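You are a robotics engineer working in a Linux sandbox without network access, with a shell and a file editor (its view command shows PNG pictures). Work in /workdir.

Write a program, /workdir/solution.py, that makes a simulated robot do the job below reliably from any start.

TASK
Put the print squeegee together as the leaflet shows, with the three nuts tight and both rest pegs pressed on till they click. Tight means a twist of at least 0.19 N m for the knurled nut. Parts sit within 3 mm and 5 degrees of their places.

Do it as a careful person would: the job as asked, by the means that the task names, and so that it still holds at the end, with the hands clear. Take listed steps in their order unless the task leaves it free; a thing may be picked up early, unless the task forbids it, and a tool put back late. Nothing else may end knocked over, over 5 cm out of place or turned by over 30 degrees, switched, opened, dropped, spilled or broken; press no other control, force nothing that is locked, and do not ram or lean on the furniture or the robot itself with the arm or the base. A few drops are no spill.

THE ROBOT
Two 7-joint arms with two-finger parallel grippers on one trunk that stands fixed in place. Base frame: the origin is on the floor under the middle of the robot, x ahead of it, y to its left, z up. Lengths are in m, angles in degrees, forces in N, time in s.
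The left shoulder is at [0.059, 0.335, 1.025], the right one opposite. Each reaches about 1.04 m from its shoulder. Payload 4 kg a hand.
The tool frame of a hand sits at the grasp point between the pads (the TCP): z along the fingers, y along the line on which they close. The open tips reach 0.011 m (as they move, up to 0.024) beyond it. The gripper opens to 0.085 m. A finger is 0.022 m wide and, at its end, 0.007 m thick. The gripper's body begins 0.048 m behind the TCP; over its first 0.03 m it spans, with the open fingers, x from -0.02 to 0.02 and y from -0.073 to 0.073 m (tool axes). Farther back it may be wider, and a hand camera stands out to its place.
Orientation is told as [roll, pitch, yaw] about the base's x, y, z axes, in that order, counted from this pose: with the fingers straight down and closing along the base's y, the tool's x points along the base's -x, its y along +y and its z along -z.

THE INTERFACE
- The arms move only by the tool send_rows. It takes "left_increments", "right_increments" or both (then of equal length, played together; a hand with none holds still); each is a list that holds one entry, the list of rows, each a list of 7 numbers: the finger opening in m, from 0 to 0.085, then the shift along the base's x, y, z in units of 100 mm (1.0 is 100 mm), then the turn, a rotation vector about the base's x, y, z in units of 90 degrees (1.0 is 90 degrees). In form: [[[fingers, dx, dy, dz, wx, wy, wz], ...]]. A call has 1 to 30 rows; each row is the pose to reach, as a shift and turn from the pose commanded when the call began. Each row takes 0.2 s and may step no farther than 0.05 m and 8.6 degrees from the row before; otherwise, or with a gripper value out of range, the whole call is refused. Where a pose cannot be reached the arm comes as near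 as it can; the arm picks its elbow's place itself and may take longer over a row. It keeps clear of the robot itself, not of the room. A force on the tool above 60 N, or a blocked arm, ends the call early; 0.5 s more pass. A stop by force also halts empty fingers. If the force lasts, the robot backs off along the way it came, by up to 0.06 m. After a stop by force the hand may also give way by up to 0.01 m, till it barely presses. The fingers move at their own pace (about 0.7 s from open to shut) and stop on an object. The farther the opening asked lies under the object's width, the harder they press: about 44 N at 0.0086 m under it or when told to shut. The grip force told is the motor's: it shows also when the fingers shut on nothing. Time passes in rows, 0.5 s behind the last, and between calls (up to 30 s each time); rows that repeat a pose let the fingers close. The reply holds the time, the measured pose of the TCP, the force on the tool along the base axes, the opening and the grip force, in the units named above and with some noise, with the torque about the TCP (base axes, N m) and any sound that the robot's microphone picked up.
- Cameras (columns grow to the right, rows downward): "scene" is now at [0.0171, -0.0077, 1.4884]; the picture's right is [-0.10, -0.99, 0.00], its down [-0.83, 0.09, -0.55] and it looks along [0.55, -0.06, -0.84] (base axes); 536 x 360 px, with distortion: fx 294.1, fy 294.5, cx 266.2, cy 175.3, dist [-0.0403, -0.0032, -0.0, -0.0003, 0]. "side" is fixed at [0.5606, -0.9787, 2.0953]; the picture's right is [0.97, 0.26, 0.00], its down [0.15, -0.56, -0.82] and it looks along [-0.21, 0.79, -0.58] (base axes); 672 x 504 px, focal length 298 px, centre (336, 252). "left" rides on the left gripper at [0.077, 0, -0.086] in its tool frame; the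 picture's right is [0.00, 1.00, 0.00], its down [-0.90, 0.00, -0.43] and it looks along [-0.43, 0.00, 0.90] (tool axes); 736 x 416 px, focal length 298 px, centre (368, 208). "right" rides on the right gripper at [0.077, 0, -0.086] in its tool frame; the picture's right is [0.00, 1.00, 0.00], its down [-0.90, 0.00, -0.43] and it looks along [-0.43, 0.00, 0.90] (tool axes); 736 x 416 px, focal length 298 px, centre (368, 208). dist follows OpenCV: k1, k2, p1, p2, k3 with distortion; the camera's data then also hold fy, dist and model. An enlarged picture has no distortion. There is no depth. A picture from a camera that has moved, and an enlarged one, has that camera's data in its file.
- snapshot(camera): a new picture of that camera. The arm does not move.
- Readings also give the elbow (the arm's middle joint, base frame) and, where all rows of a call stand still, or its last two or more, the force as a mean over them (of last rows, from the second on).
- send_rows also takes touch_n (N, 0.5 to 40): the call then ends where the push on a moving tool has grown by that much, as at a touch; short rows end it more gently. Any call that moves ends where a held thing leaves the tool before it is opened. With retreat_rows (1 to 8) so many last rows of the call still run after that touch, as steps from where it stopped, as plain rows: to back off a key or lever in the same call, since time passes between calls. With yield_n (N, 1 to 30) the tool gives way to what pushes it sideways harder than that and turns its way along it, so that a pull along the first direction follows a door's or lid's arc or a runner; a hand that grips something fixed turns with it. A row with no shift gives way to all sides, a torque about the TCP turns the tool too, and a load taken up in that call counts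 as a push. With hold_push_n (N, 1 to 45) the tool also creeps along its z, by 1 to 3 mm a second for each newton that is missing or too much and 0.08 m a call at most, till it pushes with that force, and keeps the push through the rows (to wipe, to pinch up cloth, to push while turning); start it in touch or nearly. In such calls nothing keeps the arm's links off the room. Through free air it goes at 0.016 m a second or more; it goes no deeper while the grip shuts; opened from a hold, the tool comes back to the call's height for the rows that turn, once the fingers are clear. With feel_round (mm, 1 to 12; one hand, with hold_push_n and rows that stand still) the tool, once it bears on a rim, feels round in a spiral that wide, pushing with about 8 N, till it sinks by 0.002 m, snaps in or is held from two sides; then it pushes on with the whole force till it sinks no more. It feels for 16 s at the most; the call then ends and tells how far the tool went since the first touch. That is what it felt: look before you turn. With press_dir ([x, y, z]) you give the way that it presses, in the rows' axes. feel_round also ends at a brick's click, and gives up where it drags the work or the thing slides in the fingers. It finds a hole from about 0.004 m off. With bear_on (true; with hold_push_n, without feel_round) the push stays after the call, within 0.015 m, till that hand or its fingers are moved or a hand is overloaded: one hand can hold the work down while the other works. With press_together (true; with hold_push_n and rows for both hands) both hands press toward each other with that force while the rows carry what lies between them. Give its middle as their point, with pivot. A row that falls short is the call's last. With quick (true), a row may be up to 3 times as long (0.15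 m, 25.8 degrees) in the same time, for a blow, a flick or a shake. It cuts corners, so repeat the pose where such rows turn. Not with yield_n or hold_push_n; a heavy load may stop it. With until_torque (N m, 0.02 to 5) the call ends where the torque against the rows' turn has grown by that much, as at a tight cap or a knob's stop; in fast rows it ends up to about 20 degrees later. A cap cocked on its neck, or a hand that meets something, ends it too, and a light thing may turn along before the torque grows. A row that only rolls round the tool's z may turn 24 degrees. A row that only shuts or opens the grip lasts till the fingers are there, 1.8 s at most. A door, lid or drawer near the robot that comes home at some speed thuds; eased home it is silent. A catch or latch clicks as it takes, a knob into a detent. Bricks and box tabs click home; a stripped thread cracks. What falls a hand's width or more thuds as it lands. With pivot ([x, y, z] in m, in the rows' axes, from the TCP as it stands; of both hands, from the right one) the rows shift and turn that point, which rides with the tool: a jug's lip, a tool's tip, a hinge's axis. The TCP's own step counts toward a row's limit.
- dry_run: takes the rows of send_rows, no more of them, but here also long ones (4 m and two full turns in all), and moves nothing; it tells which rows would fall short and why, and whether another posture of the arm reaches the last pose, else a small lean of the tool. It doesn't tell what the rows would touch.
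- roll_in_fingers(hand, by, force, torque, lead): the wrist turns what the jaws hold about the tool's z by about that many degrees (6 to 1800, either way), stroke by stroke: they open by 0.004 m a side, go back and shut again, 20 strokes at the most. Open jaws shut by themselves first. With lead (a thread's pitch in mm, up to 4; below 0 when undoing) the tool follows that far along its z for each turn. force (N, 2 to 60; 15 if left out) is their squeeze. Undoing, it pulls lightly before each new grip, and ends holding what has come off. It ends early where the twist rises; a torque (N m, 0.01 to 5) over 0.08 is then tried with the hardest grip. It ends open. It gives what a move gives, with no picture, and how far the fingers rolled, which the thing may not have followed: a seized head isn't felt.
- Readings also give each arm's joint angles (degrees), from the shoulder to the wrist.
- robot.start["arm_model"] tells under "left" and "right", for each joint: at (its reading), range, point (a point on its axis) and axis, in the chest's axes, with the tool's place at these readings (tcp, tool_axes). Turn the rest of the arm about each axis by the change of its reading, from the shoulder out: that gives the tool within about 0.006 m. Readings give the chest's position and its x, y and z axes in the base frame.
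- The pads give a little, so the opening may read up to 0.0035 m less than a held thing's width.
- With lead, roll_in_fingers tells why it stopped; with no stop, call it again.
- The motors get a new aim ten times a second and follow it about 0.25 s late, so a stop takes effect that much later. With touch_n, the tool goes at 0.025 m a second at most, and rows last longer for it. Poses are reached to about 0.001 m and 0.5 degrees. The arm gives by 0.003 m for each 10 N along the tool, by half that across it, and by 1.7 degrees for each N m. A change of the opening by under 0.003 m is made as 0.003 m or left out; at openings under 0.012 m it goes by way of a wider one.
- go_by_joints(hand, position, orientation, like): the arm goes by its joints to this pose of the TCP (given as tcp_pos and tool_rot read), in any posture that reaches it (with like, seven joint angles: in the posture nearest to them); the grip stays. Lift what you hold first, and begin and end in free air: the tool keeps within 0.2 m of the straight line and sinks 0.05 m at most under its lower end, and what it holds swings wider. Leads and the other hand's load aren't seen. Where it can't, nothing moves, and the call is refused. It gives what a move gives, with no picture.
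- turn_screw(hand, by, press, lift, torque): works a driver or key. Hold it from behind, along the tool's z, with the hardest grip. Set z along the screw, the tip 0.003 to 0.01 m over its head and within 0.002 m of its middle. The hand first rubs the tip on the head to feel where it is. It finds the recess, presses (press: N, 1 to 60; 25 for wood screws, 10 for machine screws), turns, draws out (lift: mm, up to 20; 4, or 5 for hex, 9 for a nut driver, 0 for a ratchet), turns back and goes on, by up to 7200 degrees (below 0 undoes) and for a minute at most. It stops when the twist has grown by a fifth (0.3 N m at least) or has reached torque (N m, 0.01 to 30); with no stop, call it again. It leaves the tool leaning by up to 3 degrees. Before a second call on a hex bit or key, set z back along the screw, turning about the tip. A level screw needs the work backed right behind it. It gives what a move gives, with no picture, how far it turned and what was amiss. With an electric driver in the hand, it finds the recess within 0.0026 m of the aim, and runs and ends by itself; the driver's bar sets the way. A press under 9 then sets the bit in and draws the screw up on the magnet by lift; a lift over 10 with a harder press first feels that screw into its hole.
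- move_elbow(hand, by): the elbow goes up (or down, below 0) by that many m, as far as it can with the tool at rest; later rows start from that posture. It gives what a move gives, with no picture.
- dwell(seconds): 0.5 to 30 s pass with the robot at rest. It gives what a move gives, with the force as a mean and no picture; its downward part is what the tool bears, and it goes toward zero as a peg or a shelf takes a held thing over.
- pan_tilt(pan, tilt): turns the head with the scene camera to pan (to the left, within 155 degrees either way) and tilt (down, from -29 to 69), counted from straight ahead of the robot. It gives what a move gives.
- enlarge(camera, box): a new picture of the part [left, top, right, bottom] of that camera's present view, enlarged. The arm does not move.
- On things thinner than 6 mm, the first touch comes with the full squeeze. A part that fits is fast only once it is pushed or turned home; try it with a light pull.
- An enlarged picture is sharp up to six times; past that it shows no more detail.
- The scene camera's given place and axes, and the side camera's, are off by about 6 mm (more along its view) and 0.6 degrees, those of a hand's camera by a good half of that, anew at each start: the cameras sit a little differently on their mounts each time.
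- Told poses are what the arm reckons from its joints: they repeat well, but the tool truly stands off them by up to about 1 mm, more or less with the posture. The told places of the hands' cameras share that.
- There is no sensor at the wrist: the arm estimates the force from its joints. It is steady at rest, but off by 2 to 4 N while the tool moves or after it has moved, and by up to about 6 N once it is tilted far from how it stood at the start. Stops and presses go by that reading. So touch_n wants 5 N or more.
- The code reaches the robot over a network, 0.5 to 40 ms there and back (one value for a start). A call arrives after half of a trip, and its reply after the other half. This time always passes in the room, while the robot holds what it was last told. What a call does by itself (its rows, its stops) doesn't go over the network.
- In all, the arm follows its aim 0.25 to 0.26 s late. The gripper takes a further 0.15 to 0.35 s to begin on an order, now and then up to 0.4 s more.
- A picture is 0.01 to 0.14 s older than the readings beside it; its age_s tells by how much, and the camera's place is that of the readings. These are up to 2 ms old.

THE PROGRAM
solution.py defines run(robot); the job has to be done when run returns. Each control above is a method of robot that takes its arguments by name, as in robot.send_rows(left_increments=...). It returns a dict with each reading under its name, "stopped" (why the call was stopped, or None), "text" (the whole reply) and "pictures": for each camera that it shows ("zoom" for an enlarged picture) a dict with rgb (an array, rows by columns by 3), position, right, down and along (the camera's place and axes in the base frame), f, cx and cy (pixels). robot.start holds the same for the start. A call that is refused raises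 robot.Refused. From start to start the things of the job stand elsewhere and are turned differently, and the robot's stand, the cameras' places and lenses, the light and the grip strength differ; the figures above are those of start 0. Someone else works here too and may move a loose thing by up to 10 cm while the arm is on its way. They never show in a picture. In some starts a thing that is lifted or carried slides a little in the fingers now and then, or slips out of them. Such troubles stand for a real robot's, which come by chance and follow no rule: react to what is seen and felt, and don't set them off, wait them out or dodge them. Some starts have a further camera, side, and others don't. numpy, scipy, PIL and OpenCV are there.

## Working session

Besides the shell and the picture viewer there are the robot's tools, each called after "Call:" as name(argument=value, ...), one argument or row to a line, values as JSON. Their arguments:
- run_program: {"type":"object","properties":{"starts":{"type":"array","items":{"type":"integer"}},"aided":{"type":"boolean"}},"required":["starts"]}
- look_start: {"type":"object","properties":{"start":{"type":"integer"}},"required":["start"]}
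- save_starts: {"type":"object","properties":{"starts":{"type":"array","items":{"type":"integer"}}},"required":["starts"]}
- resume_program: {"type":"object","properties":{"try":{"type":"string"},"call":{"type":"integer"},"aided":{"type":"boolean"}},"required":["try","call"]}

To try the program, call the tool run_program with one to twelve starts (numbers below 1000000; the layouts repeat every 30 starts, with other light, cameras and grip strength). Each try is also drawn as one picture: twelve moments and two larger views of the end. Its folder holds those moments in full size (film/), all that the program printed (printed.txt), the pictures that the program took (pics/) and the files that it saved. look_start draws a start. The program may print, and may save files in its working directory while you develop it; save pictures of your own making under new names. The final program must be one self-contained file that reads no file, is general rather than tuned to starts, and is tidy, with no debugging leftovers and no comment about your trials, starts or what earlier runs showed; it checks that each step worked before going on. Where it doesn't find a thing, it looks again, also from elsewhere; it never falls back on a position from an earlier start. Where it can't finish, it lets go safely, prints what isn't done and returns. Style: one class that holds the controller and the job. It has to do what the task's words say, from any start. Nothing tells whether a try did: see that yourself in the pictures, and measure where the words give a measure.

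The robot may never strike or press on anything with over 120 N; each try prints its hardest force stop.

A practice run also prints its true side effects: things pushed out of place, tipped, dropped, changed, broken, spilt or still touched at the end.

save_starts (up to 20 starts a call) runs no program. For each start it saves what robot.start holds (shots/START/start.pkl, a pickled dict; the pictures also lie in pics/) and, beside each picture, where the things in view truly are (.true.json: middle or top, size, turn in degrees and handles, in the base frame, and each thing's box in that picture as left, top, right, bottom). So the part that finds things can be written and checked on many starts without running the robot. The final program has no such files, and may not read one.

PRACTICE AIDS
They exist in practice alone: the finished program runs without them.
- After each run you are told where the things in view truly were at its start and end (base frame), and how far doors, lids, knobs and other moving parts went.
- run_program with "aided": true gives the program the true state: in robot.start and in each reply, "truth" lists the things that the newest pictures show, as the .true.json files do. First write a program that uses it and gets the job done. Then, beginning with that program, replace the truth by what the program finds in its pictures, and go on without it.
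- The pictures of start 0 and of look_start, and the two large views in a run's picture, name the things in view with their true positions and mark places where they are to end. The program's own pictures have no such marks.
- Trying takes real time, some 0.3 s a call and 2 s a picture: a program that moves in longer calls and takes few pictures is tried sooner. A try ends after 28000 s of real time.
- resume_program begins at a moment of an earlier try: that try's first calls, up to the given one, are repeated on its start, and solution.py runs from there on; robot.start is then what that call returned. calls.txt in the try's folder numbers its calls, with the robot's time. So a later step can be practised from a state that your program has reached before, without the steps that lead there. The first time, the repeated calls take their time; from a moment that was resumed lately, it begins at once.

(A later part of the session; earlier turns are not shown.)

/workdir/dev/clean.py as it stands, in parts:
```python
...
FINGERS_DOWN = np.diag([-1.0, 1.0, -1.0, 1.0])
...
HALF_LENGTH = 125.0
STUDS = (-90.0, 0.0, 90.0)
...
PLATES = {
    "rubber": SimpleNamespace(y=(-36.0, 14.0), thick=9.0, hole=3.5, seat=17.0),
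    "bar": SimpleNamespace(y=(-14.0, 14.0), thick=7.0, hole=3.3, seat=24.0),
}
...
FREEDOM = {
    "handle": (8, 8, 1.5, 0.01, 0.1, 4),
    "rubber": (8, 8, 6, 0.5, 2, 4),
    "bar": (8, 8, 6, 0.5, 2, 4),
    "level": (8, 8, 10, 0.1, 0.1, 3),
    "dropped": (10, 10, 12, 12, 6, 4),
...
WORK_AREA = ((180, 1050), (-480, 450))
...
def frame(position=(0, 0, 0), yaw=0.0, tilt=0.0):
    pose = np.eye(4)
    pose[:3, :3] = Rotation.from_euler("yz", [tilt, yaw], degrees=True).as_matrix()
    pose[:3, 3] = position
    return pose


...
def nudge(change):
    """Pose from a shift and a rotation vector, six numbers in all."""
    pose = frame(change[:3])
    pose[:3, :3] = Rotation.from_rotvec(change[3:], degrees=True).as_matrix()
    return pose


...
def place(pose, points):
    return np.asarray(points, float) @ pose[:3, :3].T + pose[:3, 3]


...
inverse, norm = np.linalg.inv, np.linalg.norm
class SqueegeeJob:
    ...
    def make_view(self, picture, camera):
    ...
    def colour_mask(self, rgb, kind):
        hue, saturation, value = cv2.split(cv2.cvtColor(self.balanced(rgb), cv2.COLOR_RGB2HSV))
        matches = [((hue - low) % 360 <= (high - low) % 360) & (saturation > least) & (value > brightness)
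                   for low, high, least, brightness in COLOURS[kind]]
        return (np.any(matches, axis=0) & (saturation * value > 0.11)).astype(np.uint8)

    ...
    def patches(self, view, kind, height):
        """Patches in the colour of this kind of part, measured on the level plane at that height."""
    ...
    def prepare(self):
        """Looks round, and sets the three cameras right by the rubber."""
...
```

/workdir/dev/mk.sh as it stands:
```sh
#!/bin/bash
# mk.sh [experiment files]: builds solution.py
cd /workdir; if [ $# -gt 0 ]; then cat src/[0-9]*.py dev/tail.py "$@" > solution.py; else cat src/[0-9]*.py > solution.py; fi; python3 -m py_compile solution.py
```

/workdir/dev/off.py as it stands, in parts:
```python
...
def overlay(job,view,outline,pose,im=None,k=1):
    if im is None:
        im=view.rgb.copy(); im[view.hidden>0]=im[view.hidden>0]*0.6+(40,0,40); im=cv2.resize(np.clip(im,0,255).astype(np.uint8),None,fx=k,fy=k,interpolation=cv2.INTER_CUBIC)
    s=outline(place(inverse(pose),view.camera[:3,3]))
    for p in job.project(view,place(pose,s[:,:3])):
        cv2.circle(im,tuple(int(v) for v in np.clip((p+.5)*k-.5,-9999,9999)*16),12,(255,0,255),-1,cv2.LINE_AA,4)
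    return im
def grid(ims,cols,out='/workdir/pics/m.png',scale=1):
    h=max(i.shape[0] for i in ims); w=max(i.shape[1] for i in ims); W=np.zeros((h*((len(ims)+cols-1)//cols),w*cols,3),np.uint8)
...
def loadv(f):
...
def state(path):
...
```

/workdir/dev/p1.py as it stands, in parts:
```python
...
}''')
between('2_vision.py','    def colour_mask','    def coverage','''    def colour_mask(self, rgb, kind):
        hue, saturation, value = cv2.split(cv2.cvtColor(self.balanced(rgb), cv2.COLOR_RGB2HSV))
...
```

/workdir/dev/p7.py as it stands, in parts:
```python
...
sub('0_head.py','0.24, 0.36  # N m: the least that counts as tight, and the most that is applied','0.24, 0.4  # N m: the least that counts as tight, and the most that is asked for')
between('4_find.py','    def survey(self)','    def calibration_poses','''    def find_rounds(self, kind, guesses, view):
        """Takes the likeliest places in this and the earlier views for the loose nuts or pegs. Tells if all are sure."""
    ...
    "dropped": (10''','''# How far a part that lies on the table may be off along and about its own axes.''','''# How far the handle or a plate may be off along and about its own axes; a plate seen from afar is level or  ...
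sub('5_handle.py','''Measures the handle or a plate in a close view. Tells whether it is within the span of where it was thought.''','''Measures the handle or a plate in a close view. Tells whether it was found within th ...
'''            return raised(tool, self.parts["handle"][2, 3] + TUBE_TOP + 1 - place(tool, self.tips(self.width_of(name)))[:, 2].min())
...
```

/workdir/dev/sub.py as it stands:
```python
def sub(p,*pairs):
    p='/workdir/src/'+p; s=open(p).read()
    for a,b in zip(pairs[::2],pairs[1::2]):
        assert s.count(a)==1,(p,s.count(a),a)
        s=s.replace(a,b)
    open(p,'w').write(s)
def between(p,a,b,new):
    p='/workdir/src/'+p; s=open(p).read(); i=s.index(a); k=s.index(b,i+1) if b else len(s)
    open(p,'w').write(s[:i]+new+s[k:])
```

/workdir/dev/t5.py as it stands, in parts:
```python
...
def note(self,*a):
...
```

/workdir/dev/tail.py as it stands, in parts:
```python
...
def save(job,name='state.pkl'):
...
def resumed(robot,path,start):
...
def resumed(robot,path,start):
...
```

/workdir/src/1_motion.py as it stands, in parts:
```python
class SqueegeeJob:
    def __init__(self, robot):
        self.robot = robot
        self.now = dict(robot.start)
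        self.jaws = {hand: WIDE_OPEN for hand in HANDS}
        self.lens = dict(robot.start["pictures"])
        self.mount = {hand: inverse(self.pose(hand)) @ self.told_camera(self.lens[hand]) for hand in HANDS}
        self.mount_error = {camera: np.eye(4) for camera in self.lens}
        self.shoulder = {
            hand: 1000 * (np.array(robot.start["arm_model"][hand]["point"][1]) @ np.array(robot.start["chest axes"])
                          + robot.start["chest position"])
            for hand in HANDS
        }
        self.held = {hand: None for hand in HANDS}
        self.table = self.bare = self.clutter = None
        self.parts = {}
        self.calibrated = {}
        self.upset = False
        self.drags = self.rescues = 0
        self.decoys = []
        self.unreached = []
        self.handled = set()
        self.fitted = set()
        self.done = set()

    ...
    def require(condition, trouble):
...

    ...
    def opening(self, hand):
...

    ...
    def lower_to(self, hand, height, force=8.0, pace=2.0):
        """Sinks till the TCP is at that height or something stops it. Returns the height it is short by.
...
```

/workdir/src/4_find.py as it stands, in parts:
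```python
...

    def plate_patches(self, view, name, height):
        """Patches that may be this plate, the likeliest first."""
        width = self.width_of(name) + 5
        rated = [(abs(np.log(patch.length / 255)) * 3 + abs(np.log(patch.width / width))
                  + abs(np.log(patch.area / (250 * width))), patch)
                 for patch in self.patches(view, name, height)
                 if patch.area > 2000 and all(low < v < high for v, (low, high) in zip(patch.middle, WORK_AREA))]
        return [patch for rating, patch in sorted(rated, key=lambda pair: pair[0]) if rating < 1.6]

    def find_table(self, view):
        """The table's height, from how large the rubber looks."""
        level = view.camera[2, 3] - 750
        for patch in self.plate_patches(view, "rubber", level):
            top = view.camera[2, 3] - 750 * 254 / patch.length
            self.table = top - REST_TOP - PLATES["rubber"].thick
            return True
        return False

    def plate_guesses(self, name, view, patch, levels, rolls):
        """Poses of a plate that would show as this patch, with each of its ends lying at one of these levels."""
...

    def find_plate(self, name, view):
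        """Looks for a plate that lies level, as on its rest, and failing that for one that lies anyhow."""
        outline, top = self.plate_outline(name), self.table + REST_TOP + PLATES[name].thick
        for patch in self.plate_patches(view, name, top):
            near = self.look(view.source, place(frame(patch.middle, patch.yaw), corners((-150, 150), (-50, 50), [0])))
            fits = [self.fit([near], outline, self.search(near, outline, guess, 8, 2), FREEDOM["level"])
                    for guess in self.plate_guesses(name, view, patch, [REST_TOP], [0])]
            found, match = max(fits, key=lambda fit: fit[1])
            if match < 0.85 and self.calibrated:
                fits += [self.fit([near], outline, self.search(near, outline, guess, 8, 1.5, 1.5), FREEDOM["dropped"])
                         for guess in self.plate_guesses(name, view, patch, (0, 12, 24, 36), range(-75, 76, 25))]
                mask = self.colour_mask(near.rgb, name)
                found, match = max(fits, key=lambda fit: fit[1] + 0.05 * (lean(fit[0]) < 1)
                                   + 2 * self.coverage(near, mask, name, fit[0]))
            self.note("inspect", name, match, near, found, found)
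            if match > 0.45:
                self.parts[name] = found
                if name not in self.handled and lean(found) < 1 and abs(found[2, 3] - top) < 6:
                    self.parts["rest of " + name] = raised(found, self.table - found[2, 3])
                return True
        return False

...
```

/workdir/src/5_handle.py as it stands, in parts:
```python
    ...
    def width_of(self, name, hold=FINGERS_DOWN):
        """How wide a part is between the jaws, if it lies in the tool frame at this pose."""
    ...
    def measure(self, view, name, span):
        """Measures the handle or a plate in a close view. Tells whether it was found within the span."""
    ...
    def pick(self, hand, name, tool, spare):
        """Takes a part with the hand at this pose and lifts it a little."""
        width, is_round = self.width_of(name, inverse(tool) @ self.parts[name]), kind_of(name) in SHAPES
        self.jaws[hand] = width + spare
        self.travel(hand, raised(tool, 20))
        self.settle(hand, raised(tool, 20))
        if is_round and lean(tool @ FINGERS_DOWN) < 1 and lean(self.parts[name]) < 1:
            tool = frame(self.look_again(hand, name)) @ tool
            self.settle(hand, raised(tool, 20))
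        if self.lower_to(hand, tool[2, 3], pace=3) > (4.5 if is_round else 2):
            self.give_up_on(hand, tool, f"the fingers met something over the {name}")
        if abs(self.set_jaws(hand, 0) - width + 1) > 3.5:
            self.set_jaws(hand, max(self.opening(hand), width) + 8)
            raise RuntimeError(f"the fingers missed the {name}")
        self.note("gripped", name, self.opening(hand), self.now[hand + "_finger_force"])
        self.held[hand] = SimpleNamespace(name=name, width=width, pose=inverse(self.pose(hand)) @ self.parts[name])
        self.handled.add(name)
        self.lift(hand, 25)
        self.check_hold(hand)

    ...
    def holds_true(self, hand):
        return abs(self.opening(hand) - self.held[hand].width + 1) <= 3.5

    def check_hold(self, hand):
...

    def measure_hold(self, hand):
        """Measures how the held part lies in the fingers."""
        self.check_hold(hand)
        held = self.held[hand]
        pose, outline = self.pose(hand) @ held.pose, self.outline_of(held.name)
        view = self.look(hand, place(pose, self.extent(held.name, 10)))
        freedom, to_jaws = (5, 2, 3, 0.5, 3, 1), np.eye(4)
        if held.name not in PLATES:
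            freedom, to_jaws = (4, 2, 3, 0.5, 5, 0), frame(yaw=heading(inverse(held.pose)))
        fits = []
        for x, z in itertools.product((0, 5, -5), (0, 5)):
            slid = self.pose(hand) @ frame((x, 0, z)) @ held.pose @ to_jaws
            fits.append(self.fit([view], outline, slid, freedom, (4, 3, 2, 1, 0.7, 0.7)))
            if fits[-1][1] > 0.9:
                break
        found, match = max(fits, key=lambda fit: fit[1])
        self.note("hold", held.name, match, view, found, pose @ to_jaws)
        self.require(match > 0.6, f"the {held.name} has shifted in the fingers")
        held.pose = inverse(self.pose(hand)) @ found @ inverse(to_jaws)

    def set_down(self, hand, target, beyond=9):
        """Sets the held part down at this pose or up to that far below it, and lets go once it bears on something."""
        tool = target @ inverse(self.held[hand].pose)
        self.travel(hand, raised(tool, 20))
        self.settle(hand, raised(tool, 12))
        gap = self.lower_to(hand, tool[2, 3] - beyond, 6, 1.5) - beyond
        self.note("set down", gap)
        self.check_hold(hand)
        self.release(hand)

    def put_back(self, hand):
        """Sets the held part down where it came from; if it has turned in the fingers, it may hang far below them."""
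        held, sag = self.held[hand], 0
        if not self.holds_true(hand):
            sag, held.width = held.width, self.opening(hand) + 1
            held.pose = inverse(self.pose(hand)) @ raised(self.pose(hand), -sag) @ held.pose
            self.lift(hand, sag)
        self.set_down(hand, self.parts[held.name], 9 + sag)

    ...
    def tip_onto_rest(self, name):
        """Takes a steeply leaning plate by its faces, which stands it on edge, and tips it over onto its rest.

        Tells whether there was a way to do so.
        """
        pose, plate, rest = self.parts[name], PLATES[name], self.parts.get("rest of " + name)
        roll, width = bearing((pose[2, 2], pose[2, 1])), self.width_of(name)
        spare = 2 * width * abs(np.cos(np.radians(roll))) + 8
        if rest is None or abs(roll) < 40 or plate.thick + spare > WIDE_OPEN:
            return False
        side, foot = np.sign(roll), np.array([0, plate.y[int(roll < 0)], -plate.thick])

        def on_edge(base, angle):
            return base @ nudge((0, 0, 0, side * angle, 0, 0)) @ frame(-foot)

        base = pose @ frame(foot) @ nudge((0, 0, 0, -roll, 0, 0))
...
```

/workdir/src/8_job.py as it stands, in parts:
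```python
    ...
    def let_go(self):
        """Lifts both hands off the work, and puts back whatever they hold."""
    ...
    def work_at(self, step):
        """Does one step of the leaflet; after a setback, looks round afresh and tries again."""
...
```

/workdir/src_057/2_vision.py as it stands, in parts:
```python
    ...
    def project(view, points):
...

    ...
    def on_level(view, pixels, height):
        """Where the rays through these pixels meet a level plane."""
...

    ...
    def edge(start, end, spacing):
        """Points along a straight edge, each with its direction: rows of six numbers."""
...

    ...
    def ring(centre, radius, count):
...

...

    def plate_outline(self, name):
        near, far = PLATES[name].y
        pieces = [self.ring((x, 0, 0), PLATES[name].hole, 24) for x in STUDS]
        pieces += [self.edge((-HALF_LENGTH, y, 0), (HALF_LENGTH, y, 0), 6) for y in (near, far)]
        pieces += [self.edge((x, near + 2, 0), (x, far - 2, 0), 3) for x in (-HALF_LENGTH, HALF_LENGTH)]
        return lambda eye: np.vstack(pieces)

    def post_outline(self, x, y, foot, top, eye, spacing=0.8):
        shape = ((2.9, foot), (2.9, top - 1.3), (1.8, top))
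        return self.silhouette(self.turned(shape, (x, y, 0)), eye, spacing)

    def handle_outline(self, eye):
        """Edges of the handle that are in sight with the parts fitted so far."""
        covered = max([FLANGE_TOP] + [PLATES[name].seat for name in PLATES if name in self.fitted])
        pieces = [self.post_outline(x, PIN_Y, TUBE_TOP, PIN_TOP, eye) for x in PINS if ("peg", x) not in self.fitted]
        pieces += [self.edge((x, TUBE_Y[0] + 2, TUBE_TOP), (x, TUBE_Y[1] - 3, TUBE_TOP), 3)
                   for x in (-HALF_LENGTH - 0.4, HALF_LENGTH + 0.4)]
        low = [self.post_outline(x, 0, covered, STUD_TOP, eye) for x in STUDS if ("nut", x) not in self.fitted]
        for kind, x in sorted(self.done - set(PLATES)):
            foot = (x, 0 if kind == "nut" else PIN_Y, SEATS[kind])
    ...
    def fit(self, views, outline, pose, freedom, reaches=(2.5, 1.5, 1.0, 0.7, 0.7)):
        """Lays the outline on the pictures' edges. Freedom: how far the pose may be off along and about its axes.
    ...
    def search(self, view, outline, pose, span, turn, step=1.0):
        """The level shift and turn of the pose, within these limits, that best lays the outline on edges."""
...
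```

```bash
cd /workdir && python3 - <<'EOF'
import sys; sys.path.insert(0,'dev')
from sub import *
sub('5_handle.py','''        gap = self.lower_to(hand, tool[2, 3] - beyond, 6, 1.5) - beyond
        self.note("set down", gap)
''','''        self.lower_to(hand, tool[2, 3] - beyond, 6, 1.5)
        self.note("set down", self.pose(hand)[2, 3] - tool[2, 3])
''','''        self.held[hand] = SimpleNamespace(name=name, width=width, pose=inverse(self.pose(hand)) @ self.parts[name])
''','''        self.held[hand] = SimpleNamespace(name=name, width=width, askew=False,
                                          pose=inverse(self.pose(hand)) @ self.parts[name])
''','''        return abs(self.opening(hand) - self.held[hand].width + 1) <= 3.5
''','''        held = self.held[hand]
        return not held.askew and abs(self.opening(hand) - held.width + 1) <= 3.5
''','''        self.require(match > 0.6, f"the {held.name} has shifted in the fingers")
''','''        held.askew = match < 0.6
        self.check_hold(hand)
''','''            sag, held.width = held.width, self.opening(hand) + 1
''','''            sag, held.width, held.askew = held.width, self.opening(hand) + 1, False
''')
EOF
cat > dev/e16.py <<'EOF'
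def run(robot):
    job=resumed(robot,'/workdir/runs/063_start136/step0.pkl',0)
    h='right'; job.jaws={'left':85.,'right':0.}
    tool=frame((654.5,-90.3,799.2)); tool[:3,:3]=Rotation.from_euler('xyz',[-0.1,-3.6,138.9],degrees=True).as_matrix(); tool=tool@FINGERS_DOWN
    job.held[h]=SimpleNamespace(name='rubber',width=50.,askew=False,pose=inverse(tool)@frame((641,-79,776),-41)@frame((0,11,4.5)))
    job.handled.add('rubber'); job.upset=True
    job.work_at('rubber'); job.work_at('bar'); job.let_go(); print(job.done)
EOF
cat > dev/e19.py <<'EOF'
def run(robot):
    job=SqueegeeJob(robot); job.prepare(); save(job,'step0.pkl')
EOF
dev/mk.sh dev/e19.py; python3 - <<'EOF'
exec(open('/workdir/dev/off.py').read())
fs=sorted(glob.glob('runs/060_start124/film/*.png'))
ims=[cv2.resize(np.array(Image.open(fs[k]).convert('RGB')),(402,270)) for k in (4,5,6)]
grid(ims,3)
EOF
sed -n '150,240p' runs/060_start124/calls.txt | awk '{printf "%s:%s:%s ", $1, $2, substr($4,1,2)}'
```

```text
150:266.2:se 151:267.6:se 152:268.6:dw 153:268.6:en 154:271.1:se 155:272.1:dw 156:272.1:en 157:274.2:se 158:275.3:dw 159:275.3:en 160:276.3:se 161:277.2:se 162:279.8:se 163:281.1:se 164:282.4:se 165:285.8:se 166:286.9:dw 167:286.9:en 168:292.5:se 169:293.6:dw 170:293.6:en 171:295.4:se 172:296.4:se 173:297.3:se 174:298.2:se 175:299.2:dw 176:299.3:en 177:300.3:se 178:302.4:se 179:303.8:se 180:305.1:se 181:309.9:se 182:310.8:se 183:311.8:dw 184:311.9:en 185:313.3:dw 186:313.3:en 187:314.7:se 188:315.8:dw 189:315.8:en 190:316.8:se 191:317.7:se 192:320.2:se 193:322.3:se 194:344.6:ro 195:345.9:se 196:350.6:se 197:352.1:se 198:353.1:dw 199:353.1:en 200:354.6:dw 201:354.6:en 202:356.2:se 203:357.2:se 204:358.1:se 205:360.2:se 206:365.8:se 207:368.9:se 208:370.4:se 209:372.0:se 210:437.2:ro 211:507.9:ro 212:511.2:se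 213:512.9:se 214:514.0:se 215:515.3:se 216:516.2:se 217:517.5:se 218:524.5:se 219:525.8:se 220:528.4:se 221:529.3:se 222:530.2:se 223:531.2:se 224:532.5:se 225:538.5:se 226:539.9:se 227:541.8:se 228:543.1:se 229:544.7:se 230:546.4:se 231:547.7:se 232:549.1:se 233:555.3:se 234:559.4:se 235:575.0:go 236:576.7:se 237:577.7:dw 238:577.8:en 239:579.2:dw 240:579.2:en 
```

Call:
run_program(
  starts=[136],
)

```text
start 136: the program ran to its end; ended at 138 s after 78 calls; force stops 0; side effects: none; picture: runs/063_start136/film.png
truly, at the start (base frame, m): squeegee handle middle [0.663, -0.056, 0.757], turned -41.0 degrees; squeegee rubber middle [0.474, -0.118, 0.756], turned -44.0 degrees; clamp bar middle [0.681, 0.056, 0.755], turned -38.0 degrees; knurled nut middle [0.681, -0.306, 0.747], turned 94.0 degrees; knurled nut middle [0.64, -0.222, 0.747], turned -38.0 degrees; knurled nut middle [0.557, -0.101, 0.747], turned -138.0 degrees; rest peg middle [0.451, 0.113, 0.749], turned -73.0 degrees; rest peg middle [0.463, 0.003, 0.749], turned -79.0 degrees; batten rest middle [0.474, -0.118, 0.746], turned -44.0 degrees; batten rest middle [0.681, 0.056, 0.746], turned -38.0 degrees; leaflet middle [0.855, 0.148, 0.873], turned -33.0 degrees
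truly, at the end (base frame, m): squeegee handle middle [0.663, -0.056, 0.757], turned -41.0 degrees; squeegee rubber middle [0.474, -0.118, 0.756], turned -44.0 degrees; clamp bar middle [0.681, 0.056, 0.755], turned -38.0 degrees; knurled nut middle [0.681, -0.306, 0.747], turned 94.0 degrees; knurled nut middle [0.64, -0.222, 0.747], turned -38.0 degrees; knurled nut middle [0.557, -0.101, 0.747], turned -138.0 degrees; rest peg middle [0.451, 0.113, 0.749], turned -73.0 degrees; rest peg middle [0.463, 0.003, 0.749], turned -79.0 degrees; wired breadboard middle [0.746, 0.654, 0.91], turned -33.0 degrees; motor plug middle [0.724, -0.388, 0.746], turned 45.0 degrees; wire reel middle [0.693, 0.792, 0.914], turned -45.0 degrees; motor plug middle [0.772, -0.391, 0.746], turned 45.0 degrees; batten rest middle [0.474, -0.118, 0.746], turned -44.0 degrees
```

```bash
cd /workdir && dev/mk.sh dev/e16.py
```

```text
(no output)
```

Call:
resume_program(
  try="060_start136",
  call=98,
)

```text
start 136: the program ran to its end; ended at 804 s after 371 calls; force stops 0; side effects: none; picture: runs/064_start136/film.png
truly, at the start (base frame, m): squeegee handle middle [0.663, -0.056, 0.757], turned -41.0 degrees; squeegee rubber middle [0.474, -0.118, 0.756], turned -44.0 degrees; clamp bar middle [0.681, 0.056, 0.755], turned -38.0 degrees; knurled nut middle [0.681, -0.306, 0.747], turned 94.0 degrees; knurled nut middle [0.64, -0.222, 0.747], turned -38.0 degrees; knurled nut middle [0.557, -0.101, 0.747], turned -138.0 degrees; rest peg middle [0.451, 0.113, 0.749], turned -73.0 degrees; rest peg middle [0.463, 0.003, 0.749], turned -79.0 degrees; batten rest middle [0.474, -0.118, 0.746], turned -44.0 degrees; batten rest middle [0.681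, 0.056, 0.746], turned -38.0 degrees; leaflet middle [0.855, 0.148, 0.873], turned -33.0 degrees
truly, at the end (base frame, m): squeegee handle middle [0.652, -0.069, 0.757], turned -42.0 degrees; squeegee rubber middle [0.478, -0.117, 0.777], turned -45.0 degrees; clamp bar middle [0.638, -0.085, 0.751], turned -42.0 degrees; knurled nut middle [0.681, -0.306, 0.747], turned 94.0 degrees; knurled nut middle [0.64, -0.222, 0.747], turned -38.0 degrees; knurled nut middle [0.557, -0.101, 0.747], turned -138.0 degrees; rest peg middle [0.451, 0.113, 0.749], turned -73.0 degrees; rest peg middle [0.463, 0.003, 0.749], turned -79.0 degrees; wired breadboard middle [0.746, 0.654, 0.91], turned -33.0 degrees; motor plug middle [0.724, -0.388, 0.746], turned 45.0 degrees; wire reel middle [0.693, 0.792, 0.914], turned -45.0 degrees; motor plug middle [0.772, -0.391, 0.746], turned 45.0 degrees; batten rest middle [0.474, -0.119, 0.746], turned -44.0 degrees
Setback: the rubber is not where it was seen
Setback: the rubber is not where it was seen
Setback: the rubber is not where it was seen
Setback: the rubber is not where it was seen
Setback: the rubber is not where it was seen
Setback: the rubber is not where it was seen
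Setback: the rubber is not where it was seen
Setback: the rubber is not where it was seen
Setback: the rubber is not where it was seen
Setback: the rubber is not where it was seen
Setback: the rubber is not where it was seen
Setback: the rubber is not where it was seen
{'bar'}
```

```bash
cd /workdir && grep -v guess runs/064_start136/out.txt | cut -c1-150 | head -12; python3 - <<'EOF'
exec(open('/workdir/dev/off.py').read())
fs=sorted(glob.glob('runs/064_start136/v*rubber.jpg'))[:2]
grid([cv2.resize(np.array(Image.open(f).convert('RGB')),(552,330)) for f in fs],2)
EOF
```

```text
 171.3 STEP rubber
 183.4    touch 48.7 22.5 [0.7, 0.1, 0.9] []
 184.9    touch 48.5 0.2 [-0.3, -2.5, 1.2] []
 184.9 set down -10.5
 194.1 leaflet 0.639129
 201.3 v00_inspect_bar.jpg match 0.92 change [-0.  0.  0.  0.  0. -0.] at [681.63  56.65 761.89  -0.01  -0.01 141.69]
 203.9 v01_inspect_handle.jpg match 0.98 change [ 0. -0.  0.  0.  0. -0.] at [638.2  -84.64 741.3    0.     0.03 -41.66]
 203.9    [0.98, 0.6, 0.22, 0.21, 0.31, 0.31]
 222.7 v02_inspect_rubber.jpg match 0.54 change [ 0.  0.  0.  0.  0. -0.] at [ 507.25 -170.44  769.4    75.73   -3.45  132.99]
 222.7 survey [] {'leaflet': [806.0, 76.0, 740.0], 'rubber': [507.0, -170.0, 769.0], 'rest of rubber': [482.0, -111.0, 740.0], 'bar': [682.0, 57.0, 76
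 233.3 v03_inspect_rubber.jpg match 0.47 change [19.78 -7.06  1.79 -2.25  2.73 -1.75] at [ 496.07 -153.35  764.2    73.43   -1.08  135.21]
 233.3 SETBACK the rubber is not where it was seen ['fit_part', 'fit_plate', 'look_over', 'inspect']
```

View /workdir/pics/m.png

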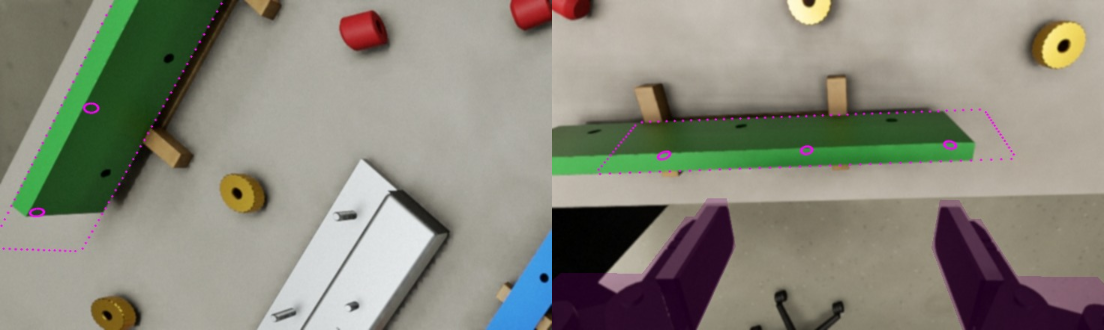

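```bash
cd /workdir && cat > /tmp/e.py <<'EOF'
exec(open('/workdir/dev/cal.py').read())
j=state('runs/064_start136/step0.pkl')
def pv(f,cam='scene'):
    d=json.load(open(f)); d['rgb']=np.array(Image.open(f[:-4]+'png').convert('RGB')); return j.make_view(d,cam)
fs=sorted(glob.glob('runs/064_start136/pics/*_zoom.json')); f=[f for f in fs if json.load(open(f))['position'][2]>1.3][0]; print(f)
v=pv(f)
for p in j.patches(v,'rubber',j.table+21):
    if p.area>500: print(p.middle,round(p.length),round(p.width),round(p.area),round(p.yaw))
m=j.colour_mask(v.rgb,'rubber'); im=v.rgb.astype(np.uint8); im2=im.copy(); im2[m>0]=(255,0,255)
grid([im[120:330,150:420],im2[120:330,150:420]],2,scale=1.6)
EOF
python3 /tmp/e.py
```

```text
runs/064_start136/pics/139_zoom.json
[563.61 362.26 760.85] 94 35 1617 33
[ 493.86 -122.89  760.85] 285 29 6471 136
[834.68 115.05 760.85] 116 16 1485 129
[ 875.19 -371.26  760.85] 238 21 1480 135
[939.78  29.03 760.85] 106 15 1219 146
```

View /workdir/pics/m.png

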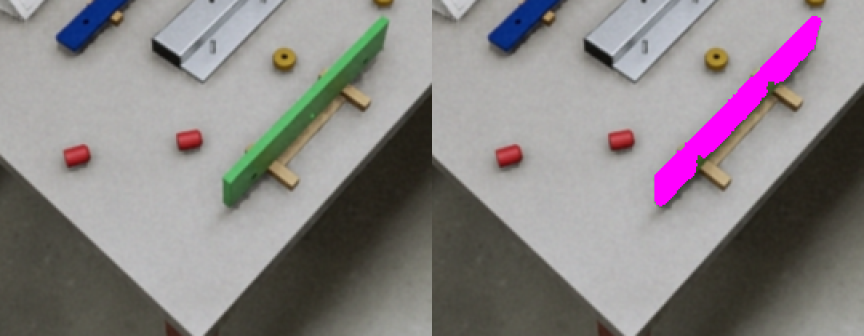

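```bash
cd /workdir && python3 - <<'EOF'
import sys; sys.path.insert(0,'dev')
from sub import *
between('2_vision.py','    def plate_outline(self, name):','    def post_outline(','''    def plate_outline(self, name):
        """Edges of the plate's face that is turned to the eye, and of its long side if that shows much better."""
        (near, far), thick = PLATES[name].y, PLATES[name].thick
        pieces = [self.ring((x, 0, 0), PLATES[name].hole, 24) for x in STUDS]
        pieces += [self.edge((-HALF_LENGTH, y, 0), (HALF_LENGTH, y, 0), 6) for y in (near, far)]
        pieces += [self.edge((x, near + 2, 0), (x, far - 2, 0), 3) for x in (-HALF_LENGTH, HALF_LENGTH)]

        def outline(eye):
            face = np.vstack(pieces) - (0, 0, thick * (eye[2] < 0), 0, 0, 0)
            if abs(eye[2]) > abs(eye[1]) / 2:
                return face
            y = near if eye[1] < 0 else far
            side = [self.edge((-HALF_LENGTH, y, z), (HALF_LENGTH, y, z), 6) for z in (0, -thick)]
            side += [self.edge((x, y, -1), (x, y, 1 - thick), 0.7) for x in (-HALF_LENGTH, HALF_LENGTH)]
            return np.vstack(side + [face[face[:, 1] != y]] * int(abs(eye[2]) > abs(eye[1]) / 6))

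        return outline

''')
between('4_find.py','    def plate_patches(','    def find_table(','''    def plate_patches(self, view, name, height):
        """Patches that may be this plate, the likeliest first. One that has been handled may show only its side."""
        widest, rated = self.width_of(name) + 5, []
        for patch in self.patches(view, name, height):
            if patch.area > 1500 and all(low < v < high for v, (low, high) in zip(patch.middle, WORK_AREA)):
                width = np.clip(patch.width, PLATES[name].thick, widest) if name in self.handled else widest
                rated.append((abs(np.log(patch.length / 255)) * 3 + abs(np.log(patch.width / width))
                              + abs(np.log(patch.area / (250 * width))) + np.log(widest / width) / 2, patch))
        return [patch for rating, patch in sorted(rated, key=lambda pair: pair[0]) if rating < 1.6]

''')
sub('4_find.py','''    def find_plate(self, name, view):''','''    def edgewise_guesses(self, name, view, patch):
        """Poses of a plate that would show as this patch if it stood on a long edge."""
        plate, pixel = PLATES[name], self.project(view, patch.middle)
        for level, roll in itertools.product((0, 12, 24), (-90, 90)):
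            pose = frame(self.on_level(view, pixel, self.table + level + self.width_of(name) / 2), patch.yaw)
            yield pose @ nudge((0, 0, 0, roll, 0, 0)) @ frame((0, -np.mean(plate.y), plate.thick / 2))

    def find_plate(self, name, view):''','''                fits += [self.fit([near], outline, self.search(near, outline, guess, 8, 1.5, 1.5), FREEDOM["dropped"])
                         for guess in self.plate_guesses(name, view, patch, (0, 12, 24, 36), range(-75, 76, 25))]
''','''                guesses = [*self.plate_guesses(name, view, patch, (0, 12, 24, 36), range(-75, 76, 25)),
                           *self.edgewise_guesses(name, view, patch)]
                fits += [self.fit([near], outline, self.search(near, outline, guess, 8, 1.5, 1.5), FREEDOM["dropped"])
                         for guess in guesses]
''')
sub('5_handle.py','spare = 2 * width * abs(np.cos(np.radians(roll))) + 8','spare = max(2 * width * abs(np.cos(np.radians(roll))), 15) + 8')
EOF
cat > /tmp/f.py <<'EOF'
exec(open('/tmp/e.py').read().split("for p in")[0])
j.handled.add('rubber'); j.look=lambda *a: v
log=[]; j.note=lambda *a: log.append(a)
print(j.find_plate('rubber',v)); P=j.parts['rubber']; print(log[-1][2],p6(P),place(P,(0,-11,-4.5)))
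ims=[overlay(j,v,j.plate_outline('rubber'),P,k=2)[240:660,300:840]]
name,v2,*_=loadv('runs/064_start136/v03_inspect_rubber.pkl')
print(j.measure(v2,'rubber',16)); P=j.parts['rubber']; print(log[-1][2],p6(P),place(P,(0,-11,-4.5)))
ims.append(overlay(j,v2,j.plate_outline('rubber'),P)); grid(ims,2,scale=0.8)
EOF
python3 /tmp/f.py
```

```text
runs/064_start136/pics/139_zoom.json
True
0.8157734632404224 [ 475.81 -120.95  764.81  -90.71    0.07  135.41] [ 478.86 -117.83  775.87]
True
0.9767314864314479 [ 474.84 -121.16  765.79  -89.96   -0.42  135.49] [ 478.06 -118.01  776.78]
```

View /workdir/pics/m.png

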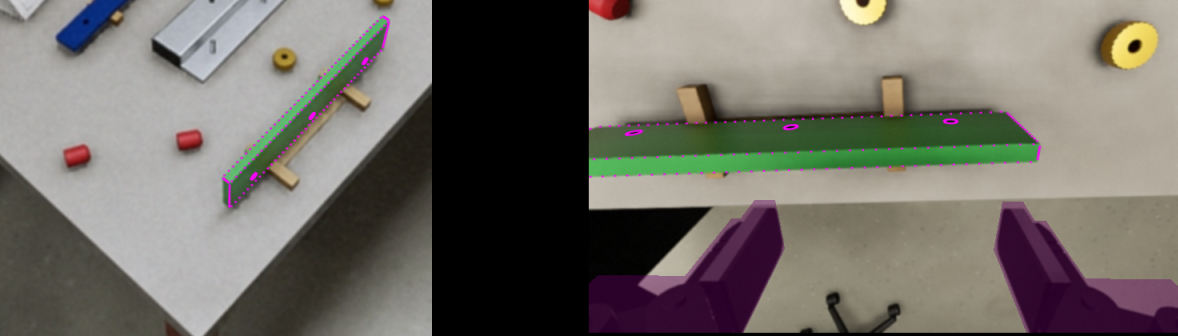

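```bash
cd /workdir && sed -i "s/job.work_at('rubber'); job.work_at('bar');/job.work_at('rubber');/" dev/e16.py && dev/mk.sh dev/e16.py
```

```text
(no output)
```

Call:
resume_program(
  try="060_start136",
  call=98,
)

```text
start 136: the program ran to its end; ended at 337 s after 92 calls; force stops 0; side effects: none; picture: runs/065_start136/film.png
truly, at the start (base frame, m): squeegee handle middle [0.663, -0.056, 0.757], turned -41.0 degrees; squeegee rubber middle [0.474, -0.118, 0.756], turned -44.0 degrees; clamp bar middle [0.681, 0.056, 0.755], turned -38.0 degrees; knurled nut middle [0.681, -0.306, 0.747], turned 94.0 degrees; knurled nut middle [0.64, -0.222, 0.747], turned -38.0 degrees; knurled nut middle [0.557, -0.101, 0.747], turned -138.0 degrees; rest peg middle [0.451, 0.113, 0.749], turned -73.0 degrees; rest peg middle [0.463, 0.003, 0.749], turned -79.0 degrees; batten rest middle [0.474, -0.118, 0.746], turned -44.0 degrees; batten rest middle [0.681, 0.056, 0.746], turned -38.0 degrees; leaflet middle [0.855, 0.148, 0.873], turned -33.0 degrees
truly, at the end (base frame, m): squeegee handle middle [0.652, -0.069, 0.757], turned -42.0 degrees; squeegee rubber middle [0.631, -0.093, 0.752], turned -42.0 degrees; clamp bar middle [0.681, 0.056, 0.755], turned -38.0 degrees; knurled nut middle [0.681, -0.306, 0.747], turned 94.0 degrees; knurled nut middle [0.64, -0.222, 0.747], turned -38.0 degrees; knurled nut middle [0.557, -0.101, 0.747], turned -138.0 degrees; rest peg middle [0.451, 0.113, 0.749], turned -73.0 degrees; rest peg middle [0.463, 0.003, 0.749], turned -79.0 degrees; wired breadboard middle [0.746, 0.654, 0.91], turned -33.0 degrees; motor plug middle [0.724, -0.388, 0.746], turned 45.0 degrees; wire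 reel middle [0.693, 0.792, 0.914], turned -45.0 degrees; motor plug middle [0.772, -0.391, 0.746], turned 45.0 degrees
Setback: the rubber has slipped in the fingers
Setback: the fingers had no room round the rubber
{'rubber'}
```

```bash
cd /workdir && ls && ls src dev && wc -l src/*.py && ls runs | tail -20
```

```text
__pycache__
dev
pics
runs
shots
solution.py
src
src_042
src_057
src_ctx3
src_ctx4
start0
dev:
ba1.py
base.py
cal.py
chaos.py
clean.py
clean_042.py
clean_057.py
e1.py
e10.py
e11.py
e12.py
e13.py
e14.py
e15.py
e16.py
e17.py
e18.py
e19.py
e2.py
e3.py
e4.py
e5.py
e6.py
e7.py
e8.py
e9.py
ev.sh
full.py
gauge.py
geo1.py
geo2.py
geo3.py
geo4.py
log.sh
mk.sh
mont.py
off.py
p1.py
p2.py
p3.py
p4.py
p5.py
p6.py
p7.py
path.py
rep.sh
strip.py
sub.py
t1.py
t2.py
t3.py
t4.py
t40.py
t41.py
t42.py
t43.py
t5.py
t6.py
t7.py
t8.py
t9.py
tail.py

src:
0_head.py
1_motion.py
2_vision.py
3_plan.py
4_find.py
5_handle.py
6_round.py
7_fit.py
8_job.py
   153 src/0_head.py
   190 src/1_motion.py
   282 src/2_vision.py
   162 src/3_plan.py
   308 src/4_find.py
   369 src/5_handle.py
   241 src/6_round.py
   209 src/7_fit.py
   143 src/8_job.py
  2057 total
058_start90
058_start96
059_start114
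059_start90
059_start96
060_start121
060_start124
060_start127
060_start130
060_start133
060_start136
060_start139
060_start142
060_start145
060_start148
061_start136
062_start136
063_start136
064_start136
065_start136
```

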